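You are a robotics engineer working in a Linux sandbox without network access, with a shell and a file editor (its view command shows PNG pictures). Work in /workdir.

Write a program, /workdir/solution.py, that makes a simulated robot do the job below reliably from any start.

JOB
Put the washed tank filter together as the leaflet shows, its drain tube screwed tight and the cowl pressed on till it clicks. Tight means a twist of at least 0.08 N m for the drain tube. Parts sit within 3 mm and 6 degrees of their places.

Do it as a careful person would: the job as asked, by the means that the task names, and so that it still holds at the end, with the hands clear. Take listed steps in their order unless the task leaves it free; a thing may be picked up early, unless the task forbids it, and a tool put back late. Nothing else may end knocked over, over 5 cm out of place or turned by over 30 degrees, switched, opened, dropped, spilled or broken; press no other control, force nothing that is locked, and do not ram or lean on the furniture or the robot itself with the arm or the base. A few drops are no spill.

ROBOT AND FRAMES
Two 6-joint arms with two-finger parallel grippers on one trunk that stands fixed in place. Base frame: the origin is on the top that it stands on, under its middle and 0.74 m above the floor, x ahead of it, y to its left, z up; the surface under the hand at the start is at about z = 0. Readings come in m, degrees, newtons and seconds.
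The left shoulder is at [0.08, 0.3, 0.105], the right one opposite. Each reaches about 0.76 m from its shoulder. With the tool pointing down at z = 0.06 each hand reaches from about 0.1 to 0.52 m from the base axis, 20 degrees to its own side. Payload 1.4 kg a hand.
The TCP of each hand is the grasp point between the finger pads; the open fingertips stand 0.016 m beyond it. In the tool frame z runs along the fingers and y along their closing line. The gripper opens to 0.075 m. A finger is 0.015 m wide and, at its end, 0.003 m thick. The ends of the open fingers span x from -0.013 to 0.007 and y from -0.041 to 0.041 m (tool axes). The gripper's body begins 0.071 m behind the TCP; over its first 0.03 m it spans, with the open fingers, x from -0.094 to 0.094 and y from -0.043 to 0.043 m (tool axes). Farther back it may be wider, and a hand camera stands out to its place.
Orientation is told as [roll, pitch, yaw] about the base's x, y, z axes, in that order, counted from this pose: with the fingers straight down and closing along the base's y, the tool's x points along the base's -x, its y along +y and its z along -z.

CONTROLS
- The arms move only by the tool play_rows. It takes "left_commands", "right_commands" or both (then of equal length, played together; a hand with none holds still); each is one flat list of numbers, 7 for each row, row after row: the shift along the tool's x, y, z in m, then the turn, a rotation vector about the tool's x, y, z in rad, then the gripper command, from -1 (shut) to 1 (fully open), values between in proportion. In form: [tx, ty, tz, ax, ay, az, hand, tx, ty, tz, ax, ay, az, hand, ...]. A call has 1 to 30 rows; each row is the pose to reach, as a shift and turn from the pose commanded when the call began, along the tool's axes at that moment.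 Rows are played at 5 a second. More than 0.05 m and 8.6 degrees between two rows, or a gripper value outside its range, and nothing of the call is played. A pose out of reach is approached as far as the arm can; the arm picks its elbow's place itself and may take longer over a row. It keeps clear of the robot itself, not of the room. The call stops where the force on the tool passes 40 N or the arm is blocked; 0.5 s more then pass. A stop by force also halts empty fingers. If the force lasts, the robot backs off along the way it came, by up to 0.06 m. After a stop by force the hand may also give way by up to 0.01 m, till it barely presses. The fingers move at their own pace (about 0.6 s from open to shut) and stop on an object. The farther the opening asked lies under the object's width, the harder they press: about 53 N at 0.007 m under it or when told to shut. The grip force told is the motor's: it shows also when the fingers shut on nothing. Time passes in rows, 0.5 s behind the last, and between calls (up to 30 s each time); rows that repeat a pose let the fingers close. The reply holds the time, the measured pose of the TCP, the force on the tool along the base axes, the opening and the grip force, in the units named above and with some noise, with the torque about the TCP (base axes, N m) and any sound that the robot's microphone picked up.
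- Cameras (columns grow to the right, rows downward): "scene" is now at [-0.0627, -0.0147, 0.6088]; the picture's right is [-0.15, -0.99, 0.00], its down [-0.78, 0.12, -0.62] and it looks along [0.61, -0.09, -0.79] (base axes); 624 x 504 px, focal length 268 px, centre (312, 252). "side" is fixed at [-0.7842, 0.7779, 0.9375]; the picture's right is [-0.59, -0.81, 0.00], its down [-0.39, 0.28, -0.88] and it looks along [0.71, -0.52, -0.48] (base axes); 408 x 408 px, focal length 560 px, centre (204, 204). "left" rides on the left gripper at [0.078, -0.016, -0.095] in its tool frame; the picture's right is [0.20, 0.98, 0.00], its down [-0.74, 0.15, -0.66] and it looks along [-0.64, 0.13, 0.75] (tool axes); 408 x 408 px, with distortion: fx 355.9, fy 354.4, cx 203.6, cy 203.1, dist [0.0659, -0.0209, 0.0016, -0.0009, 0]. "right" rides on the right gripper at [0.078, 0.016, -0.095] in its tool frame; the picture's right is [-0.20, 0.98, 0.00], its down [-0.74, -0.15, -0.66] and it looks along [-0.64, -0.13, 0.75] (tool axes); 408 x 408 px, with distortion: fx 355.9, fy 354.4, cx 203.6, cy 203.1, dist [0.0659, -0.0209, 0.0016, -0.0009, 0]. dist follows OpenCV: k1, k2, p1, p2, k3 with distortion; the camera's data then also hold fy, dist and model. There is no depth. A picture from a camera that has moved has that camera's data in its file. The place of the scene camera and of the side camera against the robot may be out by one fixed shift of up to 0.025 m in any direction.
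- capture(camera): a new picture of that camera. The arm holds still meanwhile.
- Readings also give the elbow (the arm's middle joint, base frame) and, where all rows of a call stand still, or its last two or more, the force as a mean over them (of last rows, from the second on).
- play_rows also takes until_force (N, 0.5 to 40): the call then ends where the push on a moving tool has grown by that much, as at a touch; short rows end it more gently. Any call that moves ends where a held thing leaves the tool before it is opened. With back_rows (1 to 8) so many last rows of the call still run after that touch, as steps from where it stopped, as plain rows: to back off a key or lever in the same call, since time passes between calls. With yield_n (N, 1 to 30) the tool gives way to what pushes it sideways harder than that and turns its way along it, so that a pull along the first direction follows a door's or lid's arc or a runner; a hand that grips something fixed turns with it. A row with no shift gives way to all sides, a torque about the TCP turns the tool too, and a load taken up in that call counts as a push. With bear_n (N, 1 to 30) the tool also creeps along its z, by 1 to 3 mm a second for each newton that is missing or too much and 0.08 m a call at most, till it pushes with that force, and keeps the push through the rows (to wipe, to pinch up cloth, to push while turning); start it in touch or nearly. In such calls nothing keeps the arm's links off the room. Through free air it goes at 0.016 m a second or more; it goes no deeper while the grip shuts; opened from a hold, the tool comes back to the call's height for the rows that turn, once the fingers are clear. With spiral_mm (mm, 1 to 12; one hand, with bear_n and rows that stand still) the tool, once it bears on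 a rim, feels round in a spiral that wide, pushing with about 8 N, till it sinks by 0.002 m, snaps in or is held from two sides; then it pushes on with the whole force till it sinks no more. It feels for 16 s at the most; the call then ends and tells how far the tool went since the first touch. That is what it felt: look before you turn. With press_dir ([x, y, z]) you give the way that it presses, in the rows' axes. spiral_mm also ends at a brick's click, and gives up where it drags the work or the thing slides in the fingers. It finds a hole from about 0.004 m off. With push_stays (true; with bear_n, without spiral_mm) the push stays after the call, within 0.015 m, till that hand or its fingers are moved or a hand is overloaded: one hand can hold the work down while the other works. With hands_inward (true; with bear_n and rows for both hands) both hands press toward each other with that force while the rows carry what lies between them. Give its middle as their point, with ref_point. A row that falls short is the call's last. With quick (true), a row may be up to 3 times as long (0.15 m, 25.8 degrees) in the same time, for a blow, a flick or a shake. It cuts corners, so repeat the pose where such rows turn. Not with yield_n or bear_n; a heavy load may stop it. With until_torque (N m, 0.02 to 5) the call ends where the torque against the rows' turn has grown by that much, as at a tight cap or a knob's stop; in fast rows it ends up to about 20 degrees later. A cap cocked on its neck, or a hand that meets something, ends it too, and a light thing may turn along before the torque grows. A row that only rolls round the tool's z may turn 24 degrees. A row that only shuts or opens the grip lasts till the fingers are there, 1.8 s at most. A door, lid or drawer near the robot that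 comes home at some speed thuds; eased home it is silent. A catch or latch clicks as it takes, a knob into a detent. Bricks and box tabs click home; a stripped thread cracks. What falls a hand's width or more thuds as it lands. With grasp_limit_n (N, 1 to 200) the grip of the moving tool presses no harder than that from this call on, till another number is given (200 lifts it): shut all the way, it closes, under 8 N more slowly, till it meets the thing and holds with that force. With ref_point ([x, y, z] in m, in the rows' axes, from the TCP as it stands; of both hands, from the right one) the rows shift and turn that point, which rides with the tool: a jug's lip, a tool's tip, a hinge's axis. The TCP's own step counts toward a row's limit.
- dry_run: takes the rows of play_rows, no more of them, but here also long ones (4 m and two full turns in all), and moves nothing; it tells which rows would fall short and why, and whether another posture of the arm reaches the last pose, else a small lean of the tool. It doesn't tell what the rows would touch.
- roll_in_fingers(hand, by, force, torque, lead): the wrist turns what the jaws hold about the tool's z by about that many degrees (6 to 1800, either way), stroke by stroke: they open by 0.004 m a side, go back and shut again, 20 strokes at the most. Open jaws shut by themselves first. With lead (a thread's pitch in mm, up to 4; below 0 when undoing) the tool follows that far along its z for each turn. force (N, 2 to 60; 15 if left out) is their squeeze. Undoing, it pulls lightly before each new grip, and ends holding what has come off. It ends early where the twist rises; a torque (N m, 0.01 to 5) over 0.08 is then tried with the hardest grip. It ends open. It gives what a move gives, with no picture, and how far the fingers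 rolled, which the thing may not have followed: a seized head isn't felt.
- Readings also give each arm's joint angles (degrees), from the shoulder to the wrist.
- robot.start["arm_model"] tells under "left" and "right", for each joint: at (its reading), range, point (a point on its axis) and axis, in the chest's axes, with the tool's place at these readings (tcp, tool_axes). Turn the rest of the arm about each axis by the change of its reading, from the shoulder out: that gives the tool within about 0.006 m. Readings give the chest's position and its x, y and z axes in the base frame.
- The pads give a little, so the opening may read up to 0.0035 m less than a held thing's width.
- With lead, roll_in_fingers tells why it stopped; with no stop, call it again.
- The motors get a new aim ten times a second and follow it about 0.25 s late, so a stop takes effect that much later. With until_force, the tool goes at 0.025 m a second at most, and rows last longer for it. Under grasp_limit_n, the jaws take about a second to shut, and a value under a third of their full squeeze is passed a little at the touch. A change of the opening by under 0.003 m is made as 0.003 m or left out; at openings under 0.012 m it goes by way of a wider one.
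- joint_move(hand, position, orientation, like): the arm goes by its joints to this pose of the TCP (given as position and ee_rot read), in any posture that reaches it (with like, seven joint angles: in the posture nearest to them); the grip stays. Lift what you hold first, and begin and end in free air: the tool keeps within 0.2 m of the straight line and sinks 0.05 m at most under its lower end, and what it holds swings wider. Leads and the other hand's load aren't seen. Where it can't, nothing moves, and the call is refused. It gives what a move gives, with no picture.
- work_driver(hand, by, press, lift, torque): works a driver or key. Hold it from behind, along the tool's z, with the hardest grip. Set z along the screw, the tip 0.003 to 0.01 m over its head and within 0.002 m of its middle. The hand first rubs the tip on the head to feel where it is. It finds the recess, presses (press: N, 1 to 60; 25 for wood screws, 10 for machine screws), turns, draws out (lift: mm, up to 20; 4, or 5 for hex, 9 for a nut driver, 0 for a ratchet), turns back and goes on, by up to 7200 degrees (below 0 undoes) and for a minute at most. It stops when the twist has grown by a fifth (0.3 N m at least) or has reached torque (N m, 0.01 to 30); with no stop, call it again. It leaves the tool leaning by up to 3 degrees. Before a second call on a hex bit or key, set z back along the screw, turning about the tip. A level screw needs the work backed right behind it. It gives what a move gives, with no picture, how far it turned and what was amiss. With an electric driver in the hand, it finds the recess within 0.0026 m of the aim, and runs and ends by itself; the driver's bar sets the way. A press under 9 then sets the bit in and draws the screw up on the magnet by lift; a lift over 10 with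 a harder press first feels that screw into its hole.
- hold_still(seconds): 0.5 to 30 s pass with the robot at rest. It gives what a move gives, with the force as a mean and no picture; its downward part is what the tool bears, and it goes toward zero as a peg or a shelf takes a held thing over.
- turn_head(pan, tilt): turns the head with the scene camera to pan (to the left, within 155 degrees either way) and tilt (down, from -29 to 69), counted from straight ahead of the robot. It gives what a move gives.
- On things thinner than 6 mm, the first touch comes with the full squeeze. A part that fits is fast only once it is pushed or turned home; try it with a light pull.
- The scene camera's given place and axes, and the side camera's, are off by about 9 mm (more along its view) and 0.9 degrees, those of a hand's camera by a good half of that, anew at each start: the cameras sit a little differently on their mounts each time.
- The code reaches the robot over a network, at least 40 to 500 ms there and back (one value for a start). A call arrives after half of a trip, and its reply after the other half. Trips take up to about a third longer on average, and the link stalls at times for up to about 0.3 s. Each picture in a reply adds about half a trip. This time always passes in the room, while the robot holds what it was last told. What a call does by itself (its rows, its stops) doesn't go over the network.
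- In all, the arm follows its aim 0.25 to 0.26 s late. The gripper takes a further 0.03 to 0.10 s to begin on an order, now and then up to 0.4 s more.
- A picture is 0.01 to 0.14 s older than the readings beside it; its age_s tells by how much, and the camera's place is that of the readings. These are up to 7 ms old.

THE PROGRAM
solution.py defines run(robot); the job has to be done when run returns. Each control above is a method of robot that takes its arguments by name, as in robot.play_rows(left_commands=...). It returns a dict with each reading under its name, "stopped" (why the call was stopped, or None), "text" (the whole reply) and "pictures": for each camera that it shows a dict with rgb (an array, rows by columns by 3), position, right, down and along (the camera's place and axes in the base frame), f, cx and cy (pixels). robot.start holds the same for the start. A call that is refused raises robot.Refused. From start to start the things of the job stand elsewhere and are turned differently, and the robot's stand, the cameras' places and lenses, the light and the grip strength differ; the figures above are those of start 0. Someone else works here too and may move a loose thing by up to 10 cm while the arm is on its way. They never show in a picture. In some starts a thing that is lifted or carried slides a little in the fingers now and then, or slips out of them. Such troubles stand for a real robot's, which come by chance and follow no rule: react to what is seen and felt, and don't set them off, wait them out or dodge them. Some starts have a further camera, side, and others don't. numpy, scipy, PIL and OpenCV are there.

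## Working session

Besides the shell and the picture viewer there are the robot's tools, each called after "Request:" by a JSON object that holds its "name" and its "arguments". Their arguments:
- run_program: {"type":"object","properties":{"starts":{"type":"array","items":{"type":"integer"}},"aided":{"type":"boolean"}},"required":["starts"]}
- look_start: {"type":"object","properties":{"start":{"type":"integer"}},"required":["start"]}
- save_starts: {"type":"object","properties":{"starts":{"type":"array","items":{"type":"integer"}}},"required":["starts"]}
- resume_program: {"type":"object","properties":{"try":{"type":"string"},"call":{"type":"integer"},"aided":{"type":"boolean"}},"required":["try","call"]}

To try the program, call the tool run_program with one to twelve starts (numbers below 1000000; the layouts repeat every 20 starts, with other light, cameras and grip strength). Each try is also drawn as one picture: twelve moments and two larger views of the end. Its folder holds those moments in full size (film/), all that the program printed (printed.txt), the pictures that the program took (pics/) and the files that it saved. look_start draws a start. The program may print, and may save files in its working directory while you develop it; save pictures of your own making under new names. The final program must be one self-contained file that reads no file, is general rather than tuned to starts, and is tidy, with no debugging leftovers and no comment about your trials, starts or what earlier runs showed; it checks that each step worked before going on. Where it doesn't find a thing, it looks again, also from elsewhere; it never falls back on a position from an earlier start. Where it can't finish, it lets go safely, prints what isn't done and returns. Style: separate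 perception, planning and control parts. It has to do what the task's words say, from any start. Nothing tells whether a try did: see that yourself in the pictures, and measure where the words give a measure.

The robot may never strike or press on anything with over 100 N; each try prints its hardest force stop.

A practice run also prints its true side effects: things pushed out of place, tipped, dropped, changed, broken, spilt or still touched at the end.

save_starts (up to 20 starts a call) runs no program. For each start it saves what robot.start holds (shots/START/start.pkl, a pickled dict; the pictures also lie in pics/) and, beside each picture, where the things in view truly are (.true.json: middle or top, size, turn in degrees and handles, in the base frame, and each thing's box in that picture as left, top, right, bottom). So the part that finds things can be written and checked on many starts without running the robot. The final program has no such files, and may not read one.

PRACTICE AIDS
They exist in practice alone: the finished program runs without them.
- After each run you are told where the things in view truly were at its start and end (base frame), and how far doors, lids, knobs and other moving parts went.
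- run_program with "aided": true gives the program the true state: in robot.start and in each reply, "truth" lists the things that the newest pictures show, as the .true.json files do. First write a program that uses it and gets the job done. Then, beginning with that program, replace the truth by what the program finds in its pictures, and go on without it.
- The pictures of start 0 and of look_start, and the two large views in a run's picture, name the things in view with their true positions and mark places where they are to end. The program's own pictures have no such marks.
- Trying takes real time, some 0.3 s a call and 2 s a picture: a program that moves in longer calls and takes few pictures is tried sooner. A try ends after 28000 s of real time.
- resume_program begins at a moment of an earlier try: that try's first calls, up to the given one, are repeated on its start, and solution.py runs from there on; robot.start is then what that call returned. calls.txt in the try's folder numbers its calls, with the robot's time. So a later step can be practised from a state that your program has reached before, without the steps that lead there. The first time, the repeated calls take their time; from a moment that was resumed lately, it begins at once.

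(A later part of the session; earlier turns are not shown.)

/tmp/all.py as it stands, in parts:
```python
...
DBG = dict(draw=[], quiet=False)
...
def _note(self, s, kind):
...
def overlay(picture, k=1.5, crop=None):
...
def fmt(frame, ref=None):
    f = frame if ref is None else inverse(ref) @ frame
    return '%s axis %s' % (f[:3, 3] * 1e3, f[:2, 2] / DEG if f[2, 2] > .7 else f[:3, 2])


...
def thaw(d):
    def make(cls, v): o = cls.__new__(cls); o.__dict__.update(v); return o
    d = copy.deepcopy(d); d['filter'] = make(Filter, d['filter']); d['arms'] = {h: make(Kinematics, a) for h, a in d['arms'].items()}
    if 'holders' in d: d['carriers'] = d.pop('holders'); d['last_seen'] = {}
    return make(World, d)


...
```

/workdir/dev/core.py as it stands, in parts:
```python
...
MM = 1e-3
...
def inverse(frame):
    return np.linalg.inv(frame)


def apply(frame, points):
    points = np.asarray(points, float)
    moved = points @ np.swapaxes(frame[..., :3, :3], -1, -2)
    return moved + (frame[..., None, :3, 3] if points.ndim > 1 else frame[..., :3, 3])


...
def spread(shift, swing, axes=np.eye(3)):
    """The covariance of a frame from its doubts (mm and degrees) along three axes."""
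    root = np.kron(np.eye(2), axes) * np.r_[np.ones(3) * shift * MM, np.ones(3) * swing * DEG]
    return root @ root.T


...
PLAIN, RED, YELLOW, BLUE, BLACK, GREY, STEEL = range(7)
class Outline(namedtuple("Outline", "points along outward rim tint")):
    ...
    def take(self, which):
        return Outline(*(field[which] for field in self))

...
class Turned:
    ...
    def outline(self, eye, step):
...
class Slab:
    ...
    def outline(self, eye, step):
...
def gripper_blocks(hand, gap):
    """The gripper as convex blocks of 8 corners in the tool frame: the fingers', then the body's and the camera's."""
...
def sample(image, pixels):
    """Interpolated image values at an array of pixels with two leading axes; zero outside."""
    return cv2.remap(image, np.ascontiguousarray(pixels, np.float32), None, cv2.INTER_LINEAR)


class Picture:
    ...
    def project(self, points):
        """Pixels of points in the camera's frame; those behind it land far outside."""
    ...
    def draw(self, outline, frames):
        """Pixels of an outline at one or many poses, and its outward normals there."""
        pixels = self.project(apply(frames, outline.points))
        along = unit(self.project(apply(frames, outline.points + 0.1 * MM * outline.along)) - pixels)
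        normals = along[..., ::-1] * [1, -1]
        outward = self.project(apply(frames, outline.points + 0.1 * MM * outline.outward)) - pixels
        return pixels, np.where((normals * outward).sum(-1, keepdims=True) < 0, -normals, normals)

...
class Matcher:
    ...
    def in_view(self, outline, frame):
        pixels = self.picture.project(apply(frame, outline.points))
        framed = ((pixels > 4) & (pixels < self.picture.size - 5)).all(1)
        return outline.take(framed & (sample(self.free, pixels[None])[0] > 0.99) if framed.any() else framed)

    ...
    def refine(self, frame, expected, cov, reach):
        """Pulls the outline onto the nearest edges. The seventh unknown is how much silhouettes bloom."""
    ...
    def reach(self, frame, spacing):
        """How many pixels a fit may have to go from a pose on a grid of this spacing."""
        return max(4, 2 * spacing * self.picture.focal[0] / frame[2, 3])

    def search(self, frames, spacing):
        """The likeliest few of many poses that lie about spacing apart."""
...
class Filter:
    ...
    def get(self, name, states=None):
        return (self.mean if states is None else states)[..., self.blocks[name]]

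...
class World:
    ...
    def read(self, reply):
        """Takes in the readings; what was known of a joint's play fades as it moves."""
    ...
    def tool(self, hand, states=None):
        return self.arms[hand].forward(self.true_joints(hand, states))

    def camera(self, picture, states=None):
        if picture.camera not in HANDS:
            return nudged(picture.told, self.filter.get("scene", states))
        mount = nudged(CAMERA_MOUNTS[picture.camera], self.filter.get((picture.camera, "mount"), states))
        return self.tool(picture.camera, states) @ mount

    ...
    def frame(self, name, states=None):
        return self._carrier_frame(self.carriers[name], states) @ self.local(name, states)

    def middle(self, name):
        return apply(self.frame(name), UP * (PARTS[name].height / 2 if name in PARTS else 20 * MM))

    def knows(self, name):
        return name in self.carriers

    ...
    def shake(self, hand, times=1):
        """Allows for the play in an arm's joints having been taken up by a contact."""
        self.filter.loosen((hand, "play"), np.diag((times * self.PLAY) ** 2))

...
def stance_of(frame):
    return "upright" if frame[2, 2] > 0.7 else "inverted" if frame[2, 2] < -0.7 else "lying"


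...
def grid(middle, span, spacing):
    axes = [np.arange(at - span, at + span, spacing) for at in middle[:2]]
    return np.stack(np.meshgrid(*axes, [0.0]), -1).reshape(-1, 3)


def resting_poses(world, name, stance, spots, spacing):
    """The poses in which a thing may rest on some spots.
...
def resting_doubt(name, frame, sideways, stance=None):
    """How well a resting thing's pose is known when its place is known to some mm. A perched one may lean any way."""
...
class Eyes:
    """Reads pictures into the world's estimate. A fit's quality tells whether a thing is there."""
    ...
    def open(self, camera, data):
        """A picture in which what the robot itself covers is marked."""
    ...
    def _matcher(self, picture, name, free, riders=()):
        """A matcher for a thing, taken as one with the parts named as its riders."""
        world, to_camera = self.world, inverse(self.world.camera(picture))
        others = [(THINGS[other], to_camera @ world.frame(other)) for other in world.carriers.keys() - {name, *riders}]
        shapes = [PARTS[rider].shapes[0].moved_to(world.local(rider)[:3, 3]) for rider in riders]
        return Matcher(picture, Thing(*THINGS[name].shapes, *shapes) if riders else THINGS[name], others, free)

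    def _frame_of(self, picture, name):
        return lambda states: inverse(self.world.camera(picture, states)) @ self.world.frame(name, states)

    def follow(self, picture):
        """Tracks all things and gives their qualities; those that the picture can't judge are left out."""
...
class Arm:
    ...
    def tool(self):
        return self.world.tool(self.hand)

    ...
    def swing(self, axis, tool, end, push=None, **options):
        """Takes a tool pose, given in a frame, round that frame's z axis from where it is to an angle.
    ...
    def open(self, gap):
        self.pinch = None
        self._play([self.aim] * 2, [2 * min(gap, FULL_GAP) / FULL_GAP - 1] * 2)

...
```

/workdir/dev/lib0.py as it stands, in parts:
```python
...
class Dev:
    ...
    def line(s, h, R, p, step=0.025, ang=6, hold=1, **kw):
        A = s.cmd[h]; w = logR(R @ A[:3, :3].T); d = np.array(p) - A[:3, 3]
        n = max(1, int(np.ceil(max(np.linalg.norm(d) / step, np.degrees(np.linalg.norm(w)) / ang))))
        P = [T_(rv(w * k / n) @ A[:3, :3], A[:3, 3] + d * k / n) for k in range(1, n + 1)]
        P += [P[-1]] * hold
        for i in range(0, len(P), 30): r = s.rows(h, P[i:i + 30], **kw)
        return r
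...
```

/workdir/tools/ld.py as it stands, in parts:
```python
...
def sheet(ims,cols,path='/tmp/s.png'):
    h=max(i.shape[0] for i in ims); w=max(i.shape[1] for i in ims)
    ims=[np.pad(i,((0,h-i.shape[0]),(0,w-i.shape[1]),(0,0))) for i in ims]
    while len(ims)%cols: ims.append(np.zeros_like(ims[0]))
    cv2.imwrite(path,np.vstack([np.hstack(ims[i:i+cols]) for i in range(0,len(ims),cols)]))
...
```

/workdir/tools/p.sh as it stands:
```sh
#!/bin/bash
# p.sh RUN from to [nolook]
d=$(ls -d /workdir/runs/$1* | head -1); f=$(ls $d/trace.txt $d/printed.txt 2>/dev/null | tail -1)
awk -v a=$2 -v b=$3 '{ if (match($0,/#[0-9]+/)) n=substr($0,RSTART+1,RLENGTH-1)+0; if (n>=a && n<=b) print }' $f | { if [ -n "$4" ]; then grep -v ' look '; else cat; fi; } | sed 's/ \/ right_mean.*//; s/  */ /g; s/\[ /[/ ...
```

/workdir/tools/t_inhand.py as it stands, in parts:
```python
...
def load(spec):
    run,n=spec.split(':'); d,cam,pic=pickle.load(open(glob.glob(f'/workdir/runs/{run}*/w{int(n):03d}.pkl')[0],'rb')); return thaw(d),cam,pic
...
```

Request:
{"name": "resume_program", "arguments": {"try": "026_start61", "call": 149}}

```text
start 61: the program ran to its end; ended at 239 s after 4 calls; force stops 0; side effects: tf basket is still touched; picture: runs/027_start61/film.png
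truly, at the start (base frame, m): 
truly, at the end (base frame, m): mesh filter middle [0.175, 0.181, 0.057], turned 140.0 degrees; crumb basket middle [0.175, 0.183, 0.078], turned 138.0 degrees; drain tube middle [0.184, 0.024, 0.022], turned -77.0 degrees; tube cowl middle [0.177, -0.03, 0.021], turned 95.0 degrees; blue filter board middle [0.178, -0.035, 0.014], turned -85.0 degrees; filter sump middle [0.175, 0.18, 0.014], turned -90.0 degrees; leaflet middle [0.429, 0.146, 0.133], turned -84.0 degrees
#130 == end #130 looks 0  216s
basket [-0.4, 0.3, 52.2] mesh [-0.4, 1.0, 23.2]
```

```bash
cd /workdir && cat runs/027_start61/trace.txt | cut -c1-160; ls runs/027_start61/x_*; python3 - <<'E'
import cv2,glob,numpy as np
ims=[cv2.imread(f) for f in sorted(glob.glob('/workdir/runs/027_start61/x_*.png'))]
out=[]
for f,i in zip(sorted(glob.glob('/workdir/runs/027_start61/x_*.png')),ims):
    if 'scene' in f: i=i[230:430,180:380]
    if 'side' in f: i=i[140:300,140:300]
    out.append(cv2.resize(i,(600,600),interpolation=cv2.INTER_CUBIC))
while len(out)%2: out.append(out[0]*0)
cv2.imwrite('/tmp/s.png',np.vstack([np.hstack(out[i:i+2]) for i in range(0,len(out),2)]))
E
```

```text
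view 0 None
view 1 18.61320470842958
  #130 left travel(1) at [276.17 199.25 101.51] miss [-0.21  0.26 -1.67  0.16  0.36  0.02] F [-1.5, 0.3, -1.9] Tz -0.02 gap 73.8 0.1
view 2 None
== end #130 looks 0  216s
runs/027_start61/x_left1.png
runs/027_start61/x_scene.png
runs/027_start61/x_side.png
```

View /tmp/s.png

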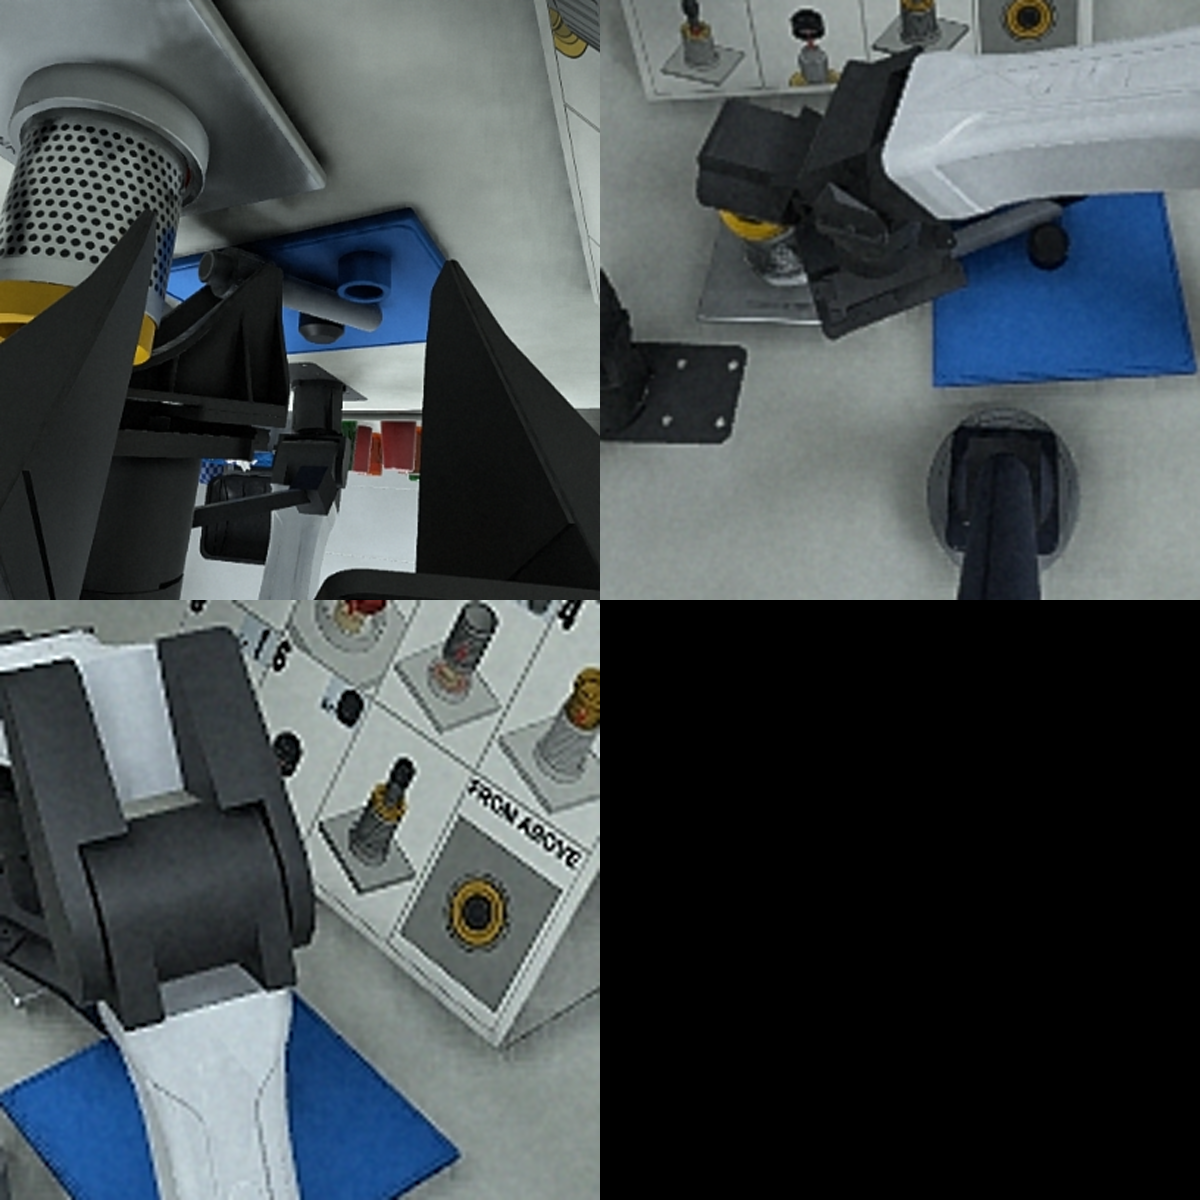

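```bash
cd /workdir && cat > /tmp/t2.py <<'E'
exec(open('/workdir/tools/ld.py').read())
import json,glob
w=thaw(pickle.load(open('/workdir/runs/026_start61/w150.pkl','rb'))[0])
L=pickle.load(open('/workdir/runs/027_start61/log.pkl','rb'))['calls']
r=[c for c in L if c and c[0]=='play_rows'][-1][2]; w.read(r)
f=sorted(glob.glob('/workdir/runs/027_start61/pics/*left.json'))[-1]; d=json.load(open(f)); print(f,list(d))
d['rgb']=cv2.imread('/workdir/runs/027_start61/x_left1.png')[:,:,::-1]
ey=Eyes(w); p=ey.open('left',d); p.free[:]=ey.open('left',d).free; w.shake('left',3); print(ey.follow(p))
C=inverse(w.camera(p)); K=4
im=cv2.resize((255*np.clip(d['rgb'][:,:,::-1]/255*2.2,0,1)**.6).astype(np.uint8),None,fx=K,fy=K,interpolation=cv2.INTER_CUBIC); raw=im.copy()
fi,b=gripper_blocks('right',w.gaps['right'])
for blocks,col in ((fi[:4],(0,255,0)),(fi[4:],(255,128,0)),(b[:1],(0,0,255))):
    for c in blocks:
        px=(p.project(apply(C@w.tool('right'),c))+.5)*K
        for i in range(8):
            for j in (1,2,4):
                if not i&j: cv2.line(im,tuple(px[i].astype(int)),tuple(px[i|j].astype(int)),col,1,cv2.LINE_AA)
for name,kind,s,px,ag in DBG['draw']:
    for u,v in px: cv2.circle(im,(int((u+.5)*K),int((v+.5)*K)),1,(255,0,255),-1)
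cv2.imwrite('/tmp/s.png',np.hstack([raw[620:1320,200:860],im[620:1320,200:860]])[::-1,::-1])
E
python3 /tmp/t2.py
```

```text
/workdir/runs/027_start61/pics/184_left.json ['position', 'right', 'down', 'along', 'f', 'cx', 'cy', 'fy', 'dist', 'model', 'age_s']
{'board': np.float64(0.8822900016067834), 'sump': np.float64(0.5215195836285099), 'tube': np.float64(0.7144896333939409), 'mesh': np.float64(0.6076624098366636), 'cowl': np.float64(0.688042674129819)}
```

View /tmp/s.png

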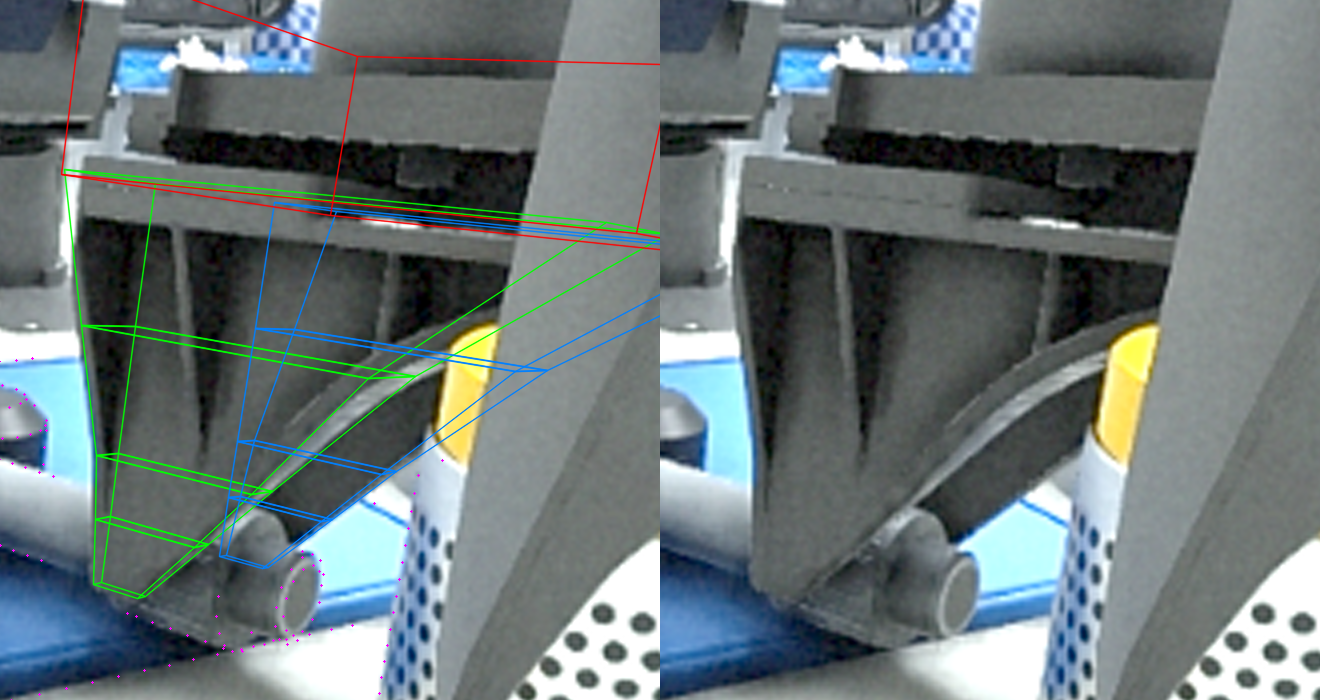

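```bash
cd /workdir && W=190 tools/p.sh 026_start47 150 285 | grep -v 'on sump' | grep -v ' look \| open(\| settle(\|find .*q0.00' | head -90
```

```text
 #150 left press(2) at [324.72 125.56 110.66] miss [0.74 0.15 0.34 -0.14 -0.28 0.15] F [-1.2, 0.0, 0.0] Tz 0.09 gap 57.5 17.0
 #153 left move(1) at [308.24 134.94 161.15] miss [1.05 -0.62 -0.21 -0.29 -0.27 0.07] F [1.1, -1.3, 1.8] Tz 0.02 gap 74.5 0.0
== #154 fit tube (354s)
GRASP tube lying right cost 12.8 tilt 90 h 30 q [34. 32. 86. 65. -3. -110.] REST [310.86 -300. 10.17] axis [1. 0. 0.05] 2.7s
 #156 left travel(1) at [255.87 340.18 190.29] miss [0.24 -1.4 0.29 0.03 0.03 -0.04] F [0.7, 0.4, 2.5] Tz 0.01 gap 74.5 0.0
 #158 right travel(1) at [424.11 -103.99 85.41] miss [1.18 -1.99 2.61 0.18 -0.19 -0.34] F [0.3, -0.2, 0.7] Tz 0.05 gap 37.0 0.1
 #160 right move(1) at [418.4 -99.86 40.5] miss [-1.26 2.27 -1.25 -0.14 0.29 0.04] F [4.1, 1.9, 0.0] Tz -0.04 gap 37.0 0.1
 #162 right move(1) at [420.39 -101.7 26.52] miss [1.52 0.22 -1.17 -0.26 0.08 0.22] F [-0.5, -1.3, 0.4] Tz -0.02 gap 37.0 0.0
 #165 right grasp(1) at [419.02 -101.48 26.15] F [0.0, 0.0, 0.5] Tz 0.01 gap 19.0 35.3
 #167 play_rows {} -> STOP stopped in row 5 (right hand): the held thing left the tool; the commanded pose is now the measured one | HEARD None
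Setback: the part slipped out of the fingers
== #167 recover (380s)
 #169 right move(1) at [422.35 -102.01 119.93] miss [-0.56 0.87 1.41 0.18 -0.26 0.1] F [1.0, -0.7, 0.3] Tz 0.04 gap 0.0 43.8
 #170 right travel(1) at [255.63 -342.33 190.43] miss [0. -0.74 0.43 -0.17 0.25 -0.08] F [1.3, 1.0, 1.6] Tz 0.02 gap 0.0 44.4
 #172 left travel(1) at [259.67 159.98 181.9] miss [1.12 1.45 0.43 -0.22 -0.09 0.06] F [-2.2, 0.0, 1.2] Tz 0.07 gap 74.5 0.0
== #173 locate tube (390s)
 #174 left travel(1) at [254.54 338.56 190.07] miss [-1.09 -3.02 0.07 0.04 0.2 -0.16] F [-1.0, -0.5, -1.2] Tz -0.01 gap 74.5 0.1
 #175 find tube up,ly,st,pe in scene span 0.13 -> q0.69 [440.97 -119.4 17.68] axis [-0.81 0.59 0.08] (2.4s)
 #176 right travel(1) at [361.51 -92.78 101.04] miss [2.71 -0.14 0.94 0.39 -0.37 -0.63] F [5.6, 5.1, 2.2] Tz -0.06 gap 0.0 44.3
 #177 find tube up,ly,st,pe in right span 0.04 -> q0.78 [443.06 -119.85 14.8] axis [-0.81 0.58 0.08] (0.5s)
 #178 right travel(1) at [378.17 -93.86 101.05] miss [-2.43 0.71 -0.68 -0.24 0.19 0.54] F [-7.1, -6.1, -2.6] Tz 0.05 gap 0.0 44.7
== #179 fit tube (404s)
GRASP tube lying right cost 17.0 tilt 90 h 30 q [33. 32. 86. 65. -4. -112.] REST [211.11 -348.89 10.17] axis [0.71 0.71 0.05] 8.8s
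 #182 right travel(1) at [424.57 -102.48 80.33] miss [0.42 2.06 -0.67 0.24 0.01 0.05] F [7.3, 5.5, 2.0] Tz 0.02 gap 37.0 0.1
 #184 right move(1) at [418.98 -104.96 40.51] miss [-1.82 -1.61 0.14 -0.49 0.4 0.2] F [0.0, 1.3, 0.4] Tz 0.02 gap 37.0 0.1
 #186 right move(1) at [419.03 -103.96 25.1] miss [-0.78 -1.06 -1.4 -0.19 0.18 -0.3] F [-0.3, -0.3, -0.6] Tz -0.01 gap 37.0 0.1
 #190 right grasp(1) at [419.73 -102.06 26.74] F [-2.4, -1.7, 0.1] Tz 0.03 gap 18.8 31.4
 #192 right move(1) at [419.3 -102.87 59.72] miss [-0.22 -0.67 -1.86 -0.09 -0.03 0.02] F [4.4, 2.6, 1.0] Tz 0.0 gap 18.8 31.3
== #193 put tube (437s)
 #195 right travel(2) at [230.36 -328.84 41.82] miss [-0.89 -0.34 0.1 0.19 -0.01 -0.1] F [1.6, 0.8, -0.7] Tz 0.01 gap 18.8 30.9
 #198 right move(1) at [230.33 -328.44 21.46] miss [-1. 0.05 1.75 -0.17 0.04 -0.48] F [0.5, 2.3, 3.7] Tz -0.07 gap 18.8 31.4
 pressed: tip [-100.77 -446.05 4.66] F [-0.4, 1.3, 4.26] [-0.6, 1.6, 3.3] T [-0.06, 0.12, -0.05] lag [-0.25 0.6 0.46 -0.51 -0.31 -0.54]
 pressed: tip [-100.81 -446. 5.04] F None [1.9, 0.9, 2.0] T [-0.03, 0.14, -0.01] lag [0.09 0.3 -0.1 0.01 0.07 0.07]
 #200 right press(2) at [230.13 -328.46 21.75] miss [-1.19 0.03 2.03 -0.11 -0.17 -0.44] F [1.9, 0.9, 2.0] Tz -0.01 gap 18.8 31.3
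 #203 right move(1) at [227.87 -331.31 75.04] miss [0.85 0.34 -1.14 0.24 -0.35 -0.17] F [-0.2, -0.7, 1.3] Tz -0.04 gap 35.7 0.1
GRASP tube lying right cost 2.5 tilt 70 h 108 q [19. 18. 113. 65. 9. -25.] home 0.5s
 #207 right travel(1) at [297.78 -256.11 79.17] miss [0.6 -0.62 1.43 0.27 0.04 -0.4] F [5.0, 2.3, 1.5] Tz -0.01 gap 46.7 0.1
 #209 right move(1) at [287.57 -264.94 37.99] miss [-1.12 -0.54 -0.89 -0.34 0.19 0.24] F [2.0, 0.9, 1.3] Tz 0.0 gap 46.7 0.0
 #211 right move(1) at [284.74 -267.49 25.3] miss [-1.11 -0.09 -0.39 -0.09 0.18 0.05] F [-0.2, 0.4, -0.5] Tz 0.03 gap 46.7 0.0
 #215 right grasp(1) at [286. -268.09 25.43] F [-0.8, 0.2, -0.4] Tz -0.01 gap 29.0 31.4
 #217 right move(1) at [287.08 -267.63 59.01] miss [1.13 0.45 -1.48 0.09 -0.39 -0.05] F [1.4, 0.0, -0.3] Tz 0.02 gap 29.0 31.6
== #218 put tube (476s)
 #219 play_rows {} -> STOP stopped in row 5 (right hand): the held thing left the tool; the commanded pose is now the measured one | HEARD None
Setback: the part slipped out of the fingers
== #219 recover (480s)
 #221 right move(1) at [330.61 -224.42 152.64] miss [-0.05 0.3 -0.18 -0.01 0.06 -0.19] F [-1.5, 0.4, 2.5] Tz -0.05 gap 0.0 0.6
 #222 right travel(1) at [256.32 -341.87 190.88] miss [0.69 -0.28 0.88 0.01 -0.29 0.53] F [-1.5, 0.2, -2.7] Tz 0.02 gap 0.0 0.8
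 #224 left travel(1) at [261.1 159.1 179.72] miss [1.61 1.15 -1.02 0.02 0.06 0.] F [0.8, -0.5, 1.0] Tz 0.0 gap 74.5 0.0
== #225 locate tube (489s)
 #226 left travel(1) at [253.72 340.73 190.17] miss [-1.91 -0.86 0.17 0.05 0.12 -0.15] F [-0.1, -0.1, -1.1] Tz -0.03 gap 74.5 0.1
 #228 find tube up,ly,st,pe in scene span 0.40 -> q0.53 [700.99 -244.96 10.38] axis [-0.06 1. 0.04] (21.8s)
 #229 right travel(1) at [610.56 -186.51 97.83] miss [1.21 -0.92 1.61 0.01 -0.36 -0.33] F [-0.4, -0.2, -0.5] Tz -0.01 gap 0.0 0.9
 #231 right travel(1) at [274.93 -257.32 130.82] miss [-0.2 -2.04 0.55 0.01 0.43 -0.21] F [-0.2, -1.0, -0.9] Tz -0.03 gap 0.0 0.8
 #232 find tube up,ly,st,pe in right span 0.20 -> q0.51 [426.54 -407.56 10.27] axis [-0.96 -0.28 0.06] (3.4s)
 #233 right travel(1) at [281.49 -377.59 169.81] miss [0.04 1.83 0.23 -0.1 0.02 0.26] F [0.7, 1.4, -0.6] Tz -0.06 gap 0.0 0.5
 #235 right travel(1) at [315.79 -285.26 170.64] miss [-0.92 -0.27 -0.49 -0.09 0.08 -0.15] F [2.8, 0.3, 1.5] Tz -0.03 gap 0.0 1.0
 #237 right travel(1) at [157.52 -265. 130.96] miss [1. -0.93 0.69 0.3 0.14 0.12] F [0.2, -0.3, 0.8] Tz 0.02 gap 0.0 0.9
 #238 find tube up,ly,st,pe in right span 0.20 -> q0.56 [81.13 -370.72 -0.06] axis [7.57 0.25] (3.4s)
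 #239 right travel(1) at [255.82 -341.49 188.18] miss [0.19 0.09 -1.82 -0.24 0.22 -0.23] F [-0.8, -0.8, -1.0] Tz 0.01 gap 0.0 1.0
 #241 left travel(2) at [111.4 -213.9 156.06] miss [0.16 0.79 -1.5 0.13 0.35 0.03] F [-2.5, 9.0, -3.8] Tz -0.03 gap 74.5 0.0
 #244 left travel(2) at [255.38 342.22 189.65] miss [-0.25 0.64 -0.35 -0.24 -0.35 -0.14] F [0.8, -0.7, 0.2] Tz 0.07 gap 74.5 0.1
 #245 right travel(1) at [320.29 -137.41 172.87] miss [-2.13 -0.37 1.75 0.01 -0.25 -0.08] F [3.0, 2.2, 2.7] Tz -0.07 gap 0.0 0.4
 #246 find tube up,ly,st,pe in right span 0.20 -> q0.44 [538.12 20.78 10.17] axis [0.92 0.39 0.05] (3.9s)
 #247 right travel(1) at [258.43 -341.99 190.91] miss [2.8 -0.41 0.91 -0.15 -0.15 0.33] F [-0.4, -1.6, 0.5] Tz 0.06 gap 0.0 0.5
 #248 left travel(1) at [528.64 100.66 103.17] miss [-1.01 1.81 6.5 0.03 -0.46 0.1] F [0.4, 0.0, 0.9] Tz 0.02 gap 74.4 0.1
 #249 find tube ly in left span 0.13 -> q0.52 [532.38 -10.74 10.96] axis [0.76 -0.64 0.06] (1.7s)
 #250 left travel(1) at [258.51 340.24 185.73] miss [2.88 -1.35 -4.27 0. 0.49 -0.05] F [0.3, -0.4, 0.1] Tz -0.02 gap 74.5 0.1
 #251 right travel(1) at [148.93 -131.19 128.9] miss [-1.91 0.3 -1.37 0.02 0.23 -0.01] F [-0.2, -4.6, -3.1] Tz 0.05 gap 0.0 0.9
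 #253 right travel(1) at [257.45 -340.59 193.66] miss [1.82 1. 3.66 -0.21 -0.6 0.39] F [0.6, 0.5, 4.3] Tz 0.04 gap 0.0 0.9
 #254 left travel(1) at [322.15 137.66 171.34] miss [-0.21 0.5 0.3 -0.02 0.2 -0.07] F [0.9, 0.5, -0.4] Tz -0.02 gap 74.5 0.1
 #256 left travel(1) at [127.95 137.36 121.21] miss [0.09 -0.89 0.28 -0.12 0.09 0.03] F [0.8, -1.4, 1.4] Tz 0.03 gap 74.5 0.0
 #257 find tube up,ly,st,pe in left span 0.20 -> q0.50 [281.1 177.32 9.73] axis [0.43 -2.42] (3.4s)
 #258 left travel(1) at [214.28 203.53 176.34] miss [-0.95 -0.22 0.11 0.05 -0.33 -0.06] F [-0.3, -1.0, 0.2] Tz 0.0 gap 74.5 0.0
 #260 left travel(1) at [356.96 291.3 120.27] miss [1.04 0.04 -0.66 -0.15 -0.04 0.1] F [4.2, 0.0, 2.3] Tz -0.01 gap 74.5 0.0
 #262 left travel(1) at [256.07 341.6 189.21] miss [0.44 0.01 -0.79 -0.04 0.27 0.11] F [-0.4, 0.6, -1.3] Tz -0.08 gap 74.5 0.0
 #263 right travel(1) at [127.47 127.52 194.6] miss [3.34 -1.26 1.48 0.28 -0. -0.7] F [-0.6, -3.3, -4.3] Tz -0.04 gap 0.0 0.5
 #264 find tube up,ly,st,pe in right span 0.20 -> q0.52 [96.23 210.35 -0.23] axis [-2.57 1.61] (4.2s)
 #265 right travel(1) at [258.63 -338.39 189.66] miss [3.01 3.19 -0.34 0.11 0.19 0.98] F [0.1, 1.7, -0.5] Tz 0.05 gap 0.0 1.0
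Setback: the left arm was at the end of its reach
== #266 recover (675s)
 #268 left move(1) at [118.86 213.36 143.46] miss [-1.28 0.28 -1.87 0.4 0.69 0.09] F [-0.8, -0.2, 0.0] Tz 0.06 gap 74.5 0.1
 #269 left travel(1) at [254.09 340.37 187.97] miss [-1.54 -1.21 -2.03 -0.13 0.55 -0.06] F [0.3, -0.3, -0.1] Tz 0.03 gap 74.5 0.0
 #271 left travel(1) at [258.86 156.45 181.64] miss [0.44 -1.61 0.05 -0.09 -0.24 -0.02] F [-1.4, 2.3, -3.5] Tz -0.07 gap 74.5 0.1
== #272 locate tube (684s)
Setback: the left arm was at the end of its reach
== #273 recover (686s)
 #275 left move(1) at [94.64 211.87 121.84] miss [-1.8 2.22 -1.49 0.45 0.41 0.09] F [0.2, -1.5, 1.6] Tz 0.06 gap 74.5 0.0
Setback: the left arm was at the end of its reach
== #276 recover (688s)
 #278 left move(1) at [94.62 212.13 122.55] miss [0.11 -0. -0. 0. -0. 0.] F [-0.6, -1.5, -0.4] Tz -0.01 gap 74.5 0.1
```

View /workdir/runs/026_start47/film.png

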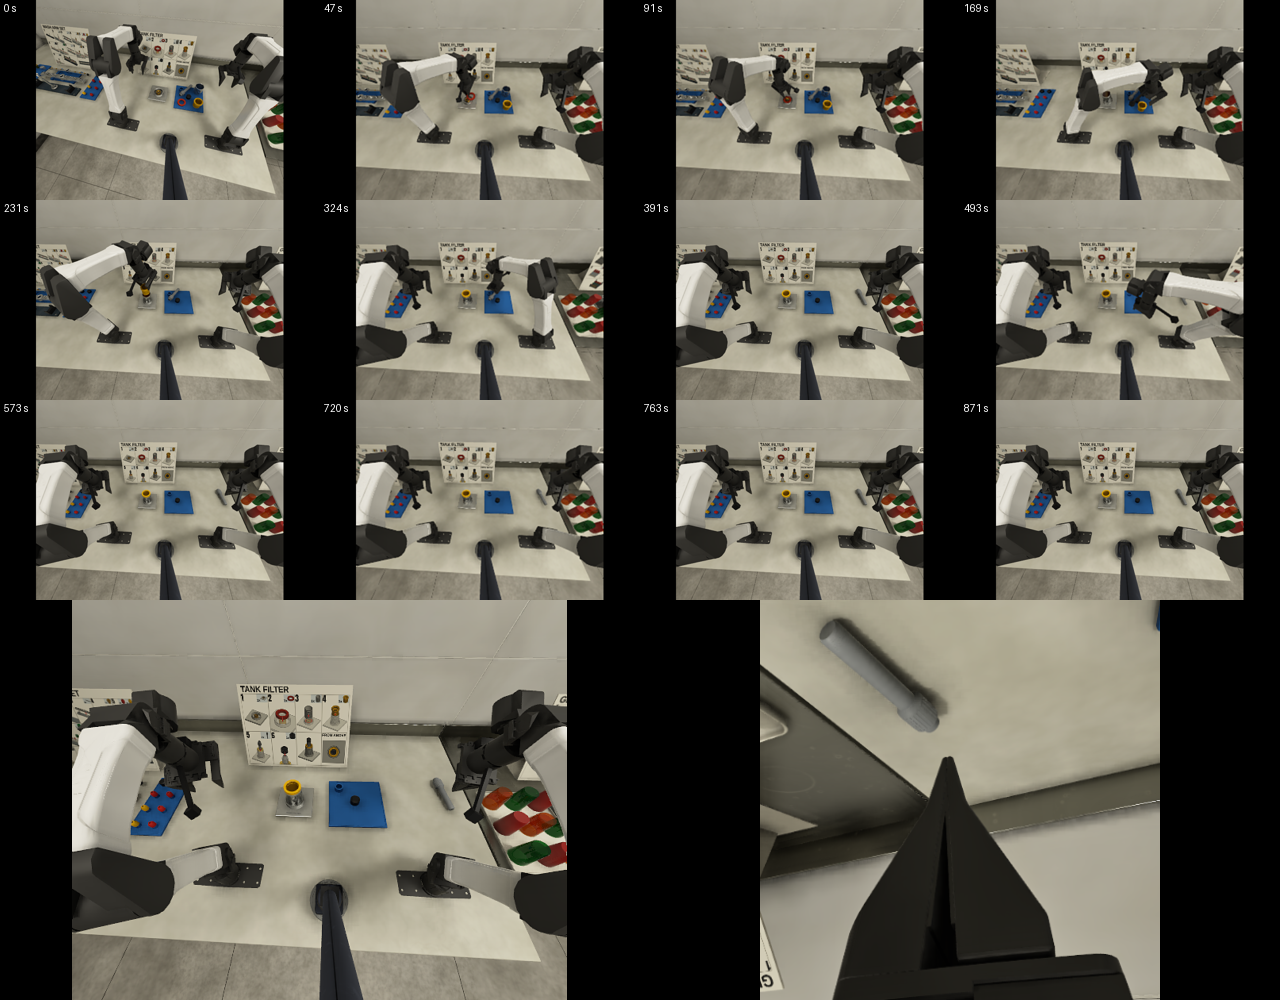

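```bash
cd /workdir && W=170 tools/p.sh 026_start47 227 234 | grep -v 'on sump' ; ls runs/026_start47/v22[7-9]* runs/026_start47/v23[0-4]*; python3 - <<'E'
import cv2,numpy as np
d='/workdir/runs/026_start47/'
ims=[cv2.imread(d+f) for f in ('v228_scene_f.jpg','v232_right_f.jpg','v234_right.jpg')]
ims=[cv2.resize(i,None,fx=520/i.shape[0],fy=520/i.shape[0]) for i in ims]
cv2.imwrite('/tmp/s.png',np.hstack(ims))
E
```

```text
 #227 look scene corr None: basket q0.87 n96 s0 | board q0.87 n118 s0 | sump q0.48 n128 s0 | cowl q0.85 n44 s0 | mesh q0.49 n42 s0
 #227 find tube up,ly,st,pe in scene span 0.13 -> q0.00 (2.4s)
 #228 look scene corr None: basket q0.87 n96 s0 | board q0.87 n118 s0 | sump q0.48 n128 s0 | cowl q0.86 n44 s0 | mesh q0.49 n42 s0
 #228 find tube up,ly,st,pe in scene span 0.40 -> q0.53 [700.99 -244.96 10.38] axis [-0.06 1. 0.04] (21.8s)
 #229 right travel(1) at [610.56 -186.51 97.83] miss [1.21 -0.92 1.61 0.01 -0.36 -0.33] F [-0.4, -0.2, -0.5] Tz -0.01 gap 0.0 0.9
 #230 find tube ly in right span 0.13 -> q0.00 (1.7s)
 #230 look right corr [0. 0. 0.]: tube q0.27 n144 s2
 #230 find tube up,ly,st,pe in right span 0.04 -> q0.00 (0.5s)
 #231 right travel(1) at [274.93 -257.32 130.82] miss [-0.2 -2.04 0.55 0.01 0.43 -0.21] F [-0.2, -1.0, -0.9] Tz -0.03 gap 0.0 0.8
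 #232 look right corr [-0.46 0.45 -0.24]: board q0.98 n60 s1
 #232 find tube up,ly,st,pe in right span 0.20 -> q0.51 [426.54 -407.56 10.27] axis [-0.96 -0.28 0.06] (3.4s)
 #233 right travel(1) at [281.49 -377.59 169.81] miss [0.04 1.83 0.23 -0.1 0.02 0.26] F [0.7, 1.4, -0.6] Tz -0.06 gap 0.0 0.5
 #234 find tube ly in right span 0.13 -> q0.00 (1.8s)
 #234 look right corr [0. 0. 0.]: tube q0.23 n128 s1
 #234 find tube up,ly,st,pe in right span 0.04 -> q0.00 (0.4s)
runs/026_start47/v227_scene.jpg
runs/026_start47/v227_scene_f.jpg
runs/026_start47/v228_scene.jpg
runs/026_start47/v228_scene_f.jpg
runs/026_start47/v230_right.jpg
runs/026_start47/v230_right_f.jpg
runs/026_start47/v232_right.jpg
runs/026_start47/v232_right_f.jpg
runs/026_start47/v234_right.jpg
runs/026_start47/v234_right_f.jpg
```

View /tmp/s.png

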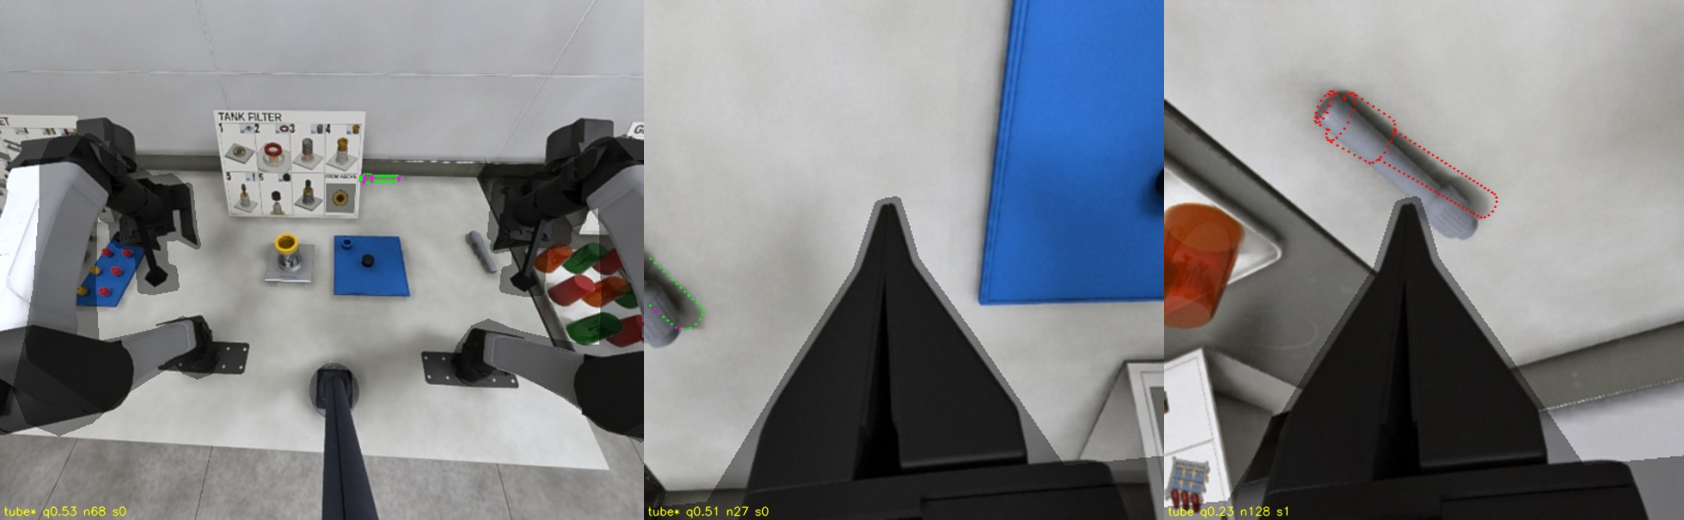

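```bash
cd /workdir && cat > /tmp/t3.py <<'E'
exec(open('/workdir/tools/ld.py').read())
w,cam,d=pickle.load(open('/workdir/runs/026_start47/w234.pkl','rb')); w=thaw(w)
ey=Eyes(w); p=ey.open(cam,d); print(fmt(w.frame('tube')), w.middle('tube'))
C=w.camera(p); m=ey._matcher(p,'tube',p.free)
spots=grid(w.middle('tube'),.04,4*MM); fr=resting_poses(w,'tube','lying',spots,4*MM)
ims=[]
for st in m.search(inverse(C)@fr,4*MM):
    rest=C@st; swing=np.kron(np.eye(2),C[:3,:3].T); cov=resting_doubt('tube',rest,6,'lying')+spread(1,.3)
    s=m.refine(st,st,swing@cov@swing.T,m.reach(st,4*MM))
    print(fmt(rest),'->',fmt(C@s.frame),'q%.2f n%d s%.0f'%(s.quality,s.count,s.surprise))
    DBG['draw']=[]; _note(m,s,'S'); ims.append(overlay(p,2.2,(100,50,290,210))[0])
ims.append(cv2.resize(cv2.cvtColor((p.tints[GREY][50:210,100:290]*255).astype(np.uint8),cv2.COLOR_GRAY2BGR),None,fx=2.2,fy=2.2))
sheet(ims,3)
for u,v in ((170,120),(190,135),(180,105),(230,120),(100,200),(225,172)): print(u,v,p.rgb[v,u],d['rgb'][v,u])
E
python3 /tmp/t3.py
```

```text
[ 426.54 -407.56   10.27] axis [-0.96 -0.28  0.06] [ 0.36 -0.43  0.01]
[ 295.76 -436.84   10.17] axis [0.99 0.14 0.05] -> [ 297.87 -440.39   10.98] axis [0.98 0.17 0.06] q0.38 n141 s1
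[ 291.76 -436.84   10.17] axis [0.99 0.14 0.05] -> [ 293.6  -435.62   11.28] axis [0.99 0.14 0.09] q0.26 n145 s1
[ 296.66 -441.76   10.17] axis [0.98 0.21 0.05] -> [ 298.26 -441.18    9.75] axis [0.98 0.17 0.06] q0.36 n141 s0
[ 299.76 -436.84   10.17] axis [0.99 0.14 0.05] -> [ 298.48 -440.42   10.66] axis [0.98 0.17 0.06] q0.38 n141 s1
[ 296.66 -445.76   10.17] axis [0.98 0.21 0.05] -> [ 300.3  -448.86   11.7 ] axis [0.97 0.24 0.06] q0.29 n141 s1
170 120 [0.63 0.65 0.7 ] [123 119 108]
190 135 [0.62 0.64 0.68] [121 116 106]
180 105 [0.38 0.37 0.35] [73 67 53]
230 120 [0.93 0.93 0.92] [182 169 143]
100 200 [0.54 0.54 0.52] [106  98  81]
225 172 [0.69 0.71 0.78] [135 131 121]
```

View /tmp/s.png

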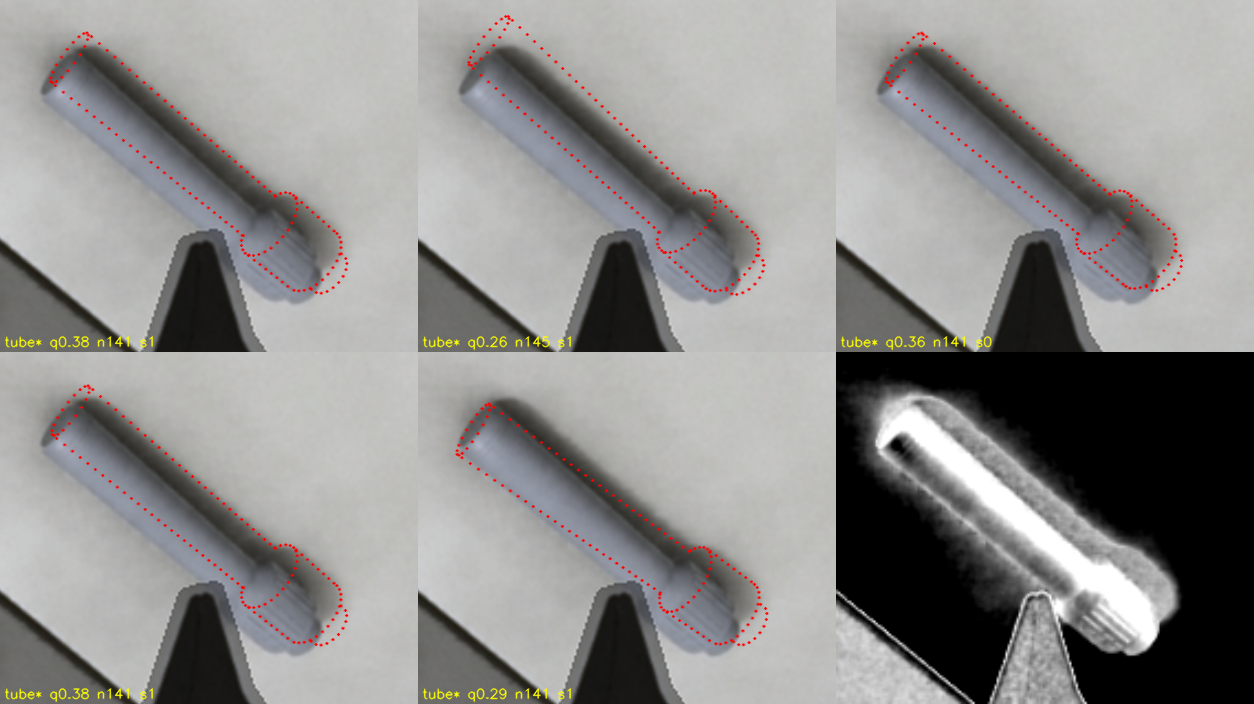

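```bash
cd /workdir && grep -c REST runs/02[456]*/trace.txt runs/024*/printed.txt 2>/dev/null | grep -v ':0'; cat > /tmp/t4.py <<'E'
exec(open('/workdir/tools/ld.py').read())
import glob,re
rows=[]
for run in sorted(glob.glob('/workdir/runs/02[56]*')):
    tx=open(run+'/trace.txt').read()
    L=[(int(m[1]),m[2],float(m[3])) for m in re.finditer(r'#(\d+) look (\w+) corr.*?tube\S* q(\S+) n(\d+)',tx) if float(m[3])>.55 and int(m[4])>60]
    for cam in ('scene','left','right'):
        S=[l for l in L if l[1]==cam]; S=[S[i] for i in np.unique(np.linspace(0,len(S)-1,2 if cam=='scene' else 6).astype(int))] if S else []
        for n,_,q in S:
            w,c,d=pickle.load(open(run+'/w%03d.pkl'%n,'rb')); w=thaw(w); ey=Eyes(w); p=ey.open(c,d); DBG['draw']=[]
            if not w.knows('tube') or ey.follow(p).get('tube',0)<.5: continue
            m=ey._matcher(p,'tube',p.free); f=ey._frame_of(p,'tube')(None); o=m.in_view(m.outline(f,m.others),f); o=o.take(o.rim)
            px,nm=p.draw(o,f); ins=np.concatenate([sample(p.rgb,(px-k*nm)[None])[0] for k in ((1.5,2) if cam=='scene' else (2,4))])
            out=np.concatenate([sample(p.rgb,(px+k*nm)[None])[0] for k in (2,4)])
            rows.append((run[-11:],n,cam,stance_of(w.frame('tube')),w.carriers['tube'],ins,out))
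pickle.dump(rows,open('/tmp/tubecol.pkl','wb'))
E
time python3 /tmp/t4.py > /dev/null; python3 - <<'E'
import pickle,numpy as np
np.set_printoptions(precision=2,suppress=True,linewidth=200)
R=pickle.load(open('/tmp/tubecol.pkl','rb')); print(len(R))
def feat(c): l=c.max(1); return (c[:,2]-c[:,0])/(l+.08), l
import collections
G=collections.defaultdict(list)
for run,n,cam,st,car,i,o in R: G[('scene' if cam=='scene' else 'hand',st,str(car)[:4].replace('left','hand').replace('righ','hand'))].append(i)
for k,v in sorted(G.items()):
    c,l=feat(np.concatenate(v)); med=np.array([np.median(feat(x)[0]) for x in v])
    print(k,len(v),'cool',np.percentile(c,[2,10,50,90,98]),'per-pic median',np.percentile(med,[0,10,50,90,100]),'light',np.percentile(l,[2,10,50,90,98]))
E
```

```text
runs/026_start47/trace.txt:2
runs/026_start52/trace.txt:1
runs/026_start59/trace.txt:1
runs/024_start12/printed.txt:1
runs/024_start19/printed.txt:1
runs/024_start7/printed.txt:1
207
('hand', 'lying', 'None') 46 cool [0.01 0.06 0.12 0.29 0.44] per-pic median [0.03 0.08 0.12 0.15 0.22] light [0.18 0.28 0.53 0.74 0.84]
('hand', 'lying', 'hand') 9 cool [0.01 0.04 0.09 0.22 0.39] per-pic median [0.05 0.07 0.09 0.13 0.15] light [0.1  0.24 0.54 0.75 0.85]
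('hand', 'upright', 'None') 24 cool [-0.02  0.03  0.1   0.21  0.29] per-pic median [0.06 0.07 0.09 0.13 0.14] light [0.17 0.33 0.48 0.63 0.72]
('hand', 'upright', 'hand') 27 cool [-0.44 -0.12  0.03  0.12  0.2 ] per-pic median [-0.06 -0.05  0.02  0.08  0.11] light [0.04 0.09 0.39 0.62 0.7 ]
('hand', 'upright', 'sump') 63 cool [-0.63 -0.36 -0.    0.1   0.24] per-pic median [-0.06 -0.04 -0.01  0.04  0.08] light [0.11 0.16 0.32 0.53 0.63]
('scene', 'lying', 'None') 14 cool [0.03 0.07 0.12 0.18 0.31] per-pic median [0.1  0.1  0.12 0.14 0.15] light [0.33 0.45 0.62 0.71 0.75]
('scene', 'upright', 'None') 17 cool [0.02 0.06 0.1  0.2  0.25] per-pic median [0.06 0.08 0.09 0.12 0.13] light [0.19 0.38 0.48 0.58 0.67]
('scene', 'upright', 'sump') 7 cool [-0.58 -0.12  0.03  0.08  0.1 ] per-pic median [0.01 0.01 0.04 0.05 0.05] light [0.16 0.23 0.44 0.53 0.61]
real	0m55.109s
user	1m43.519s
sys	0m0.831s
```

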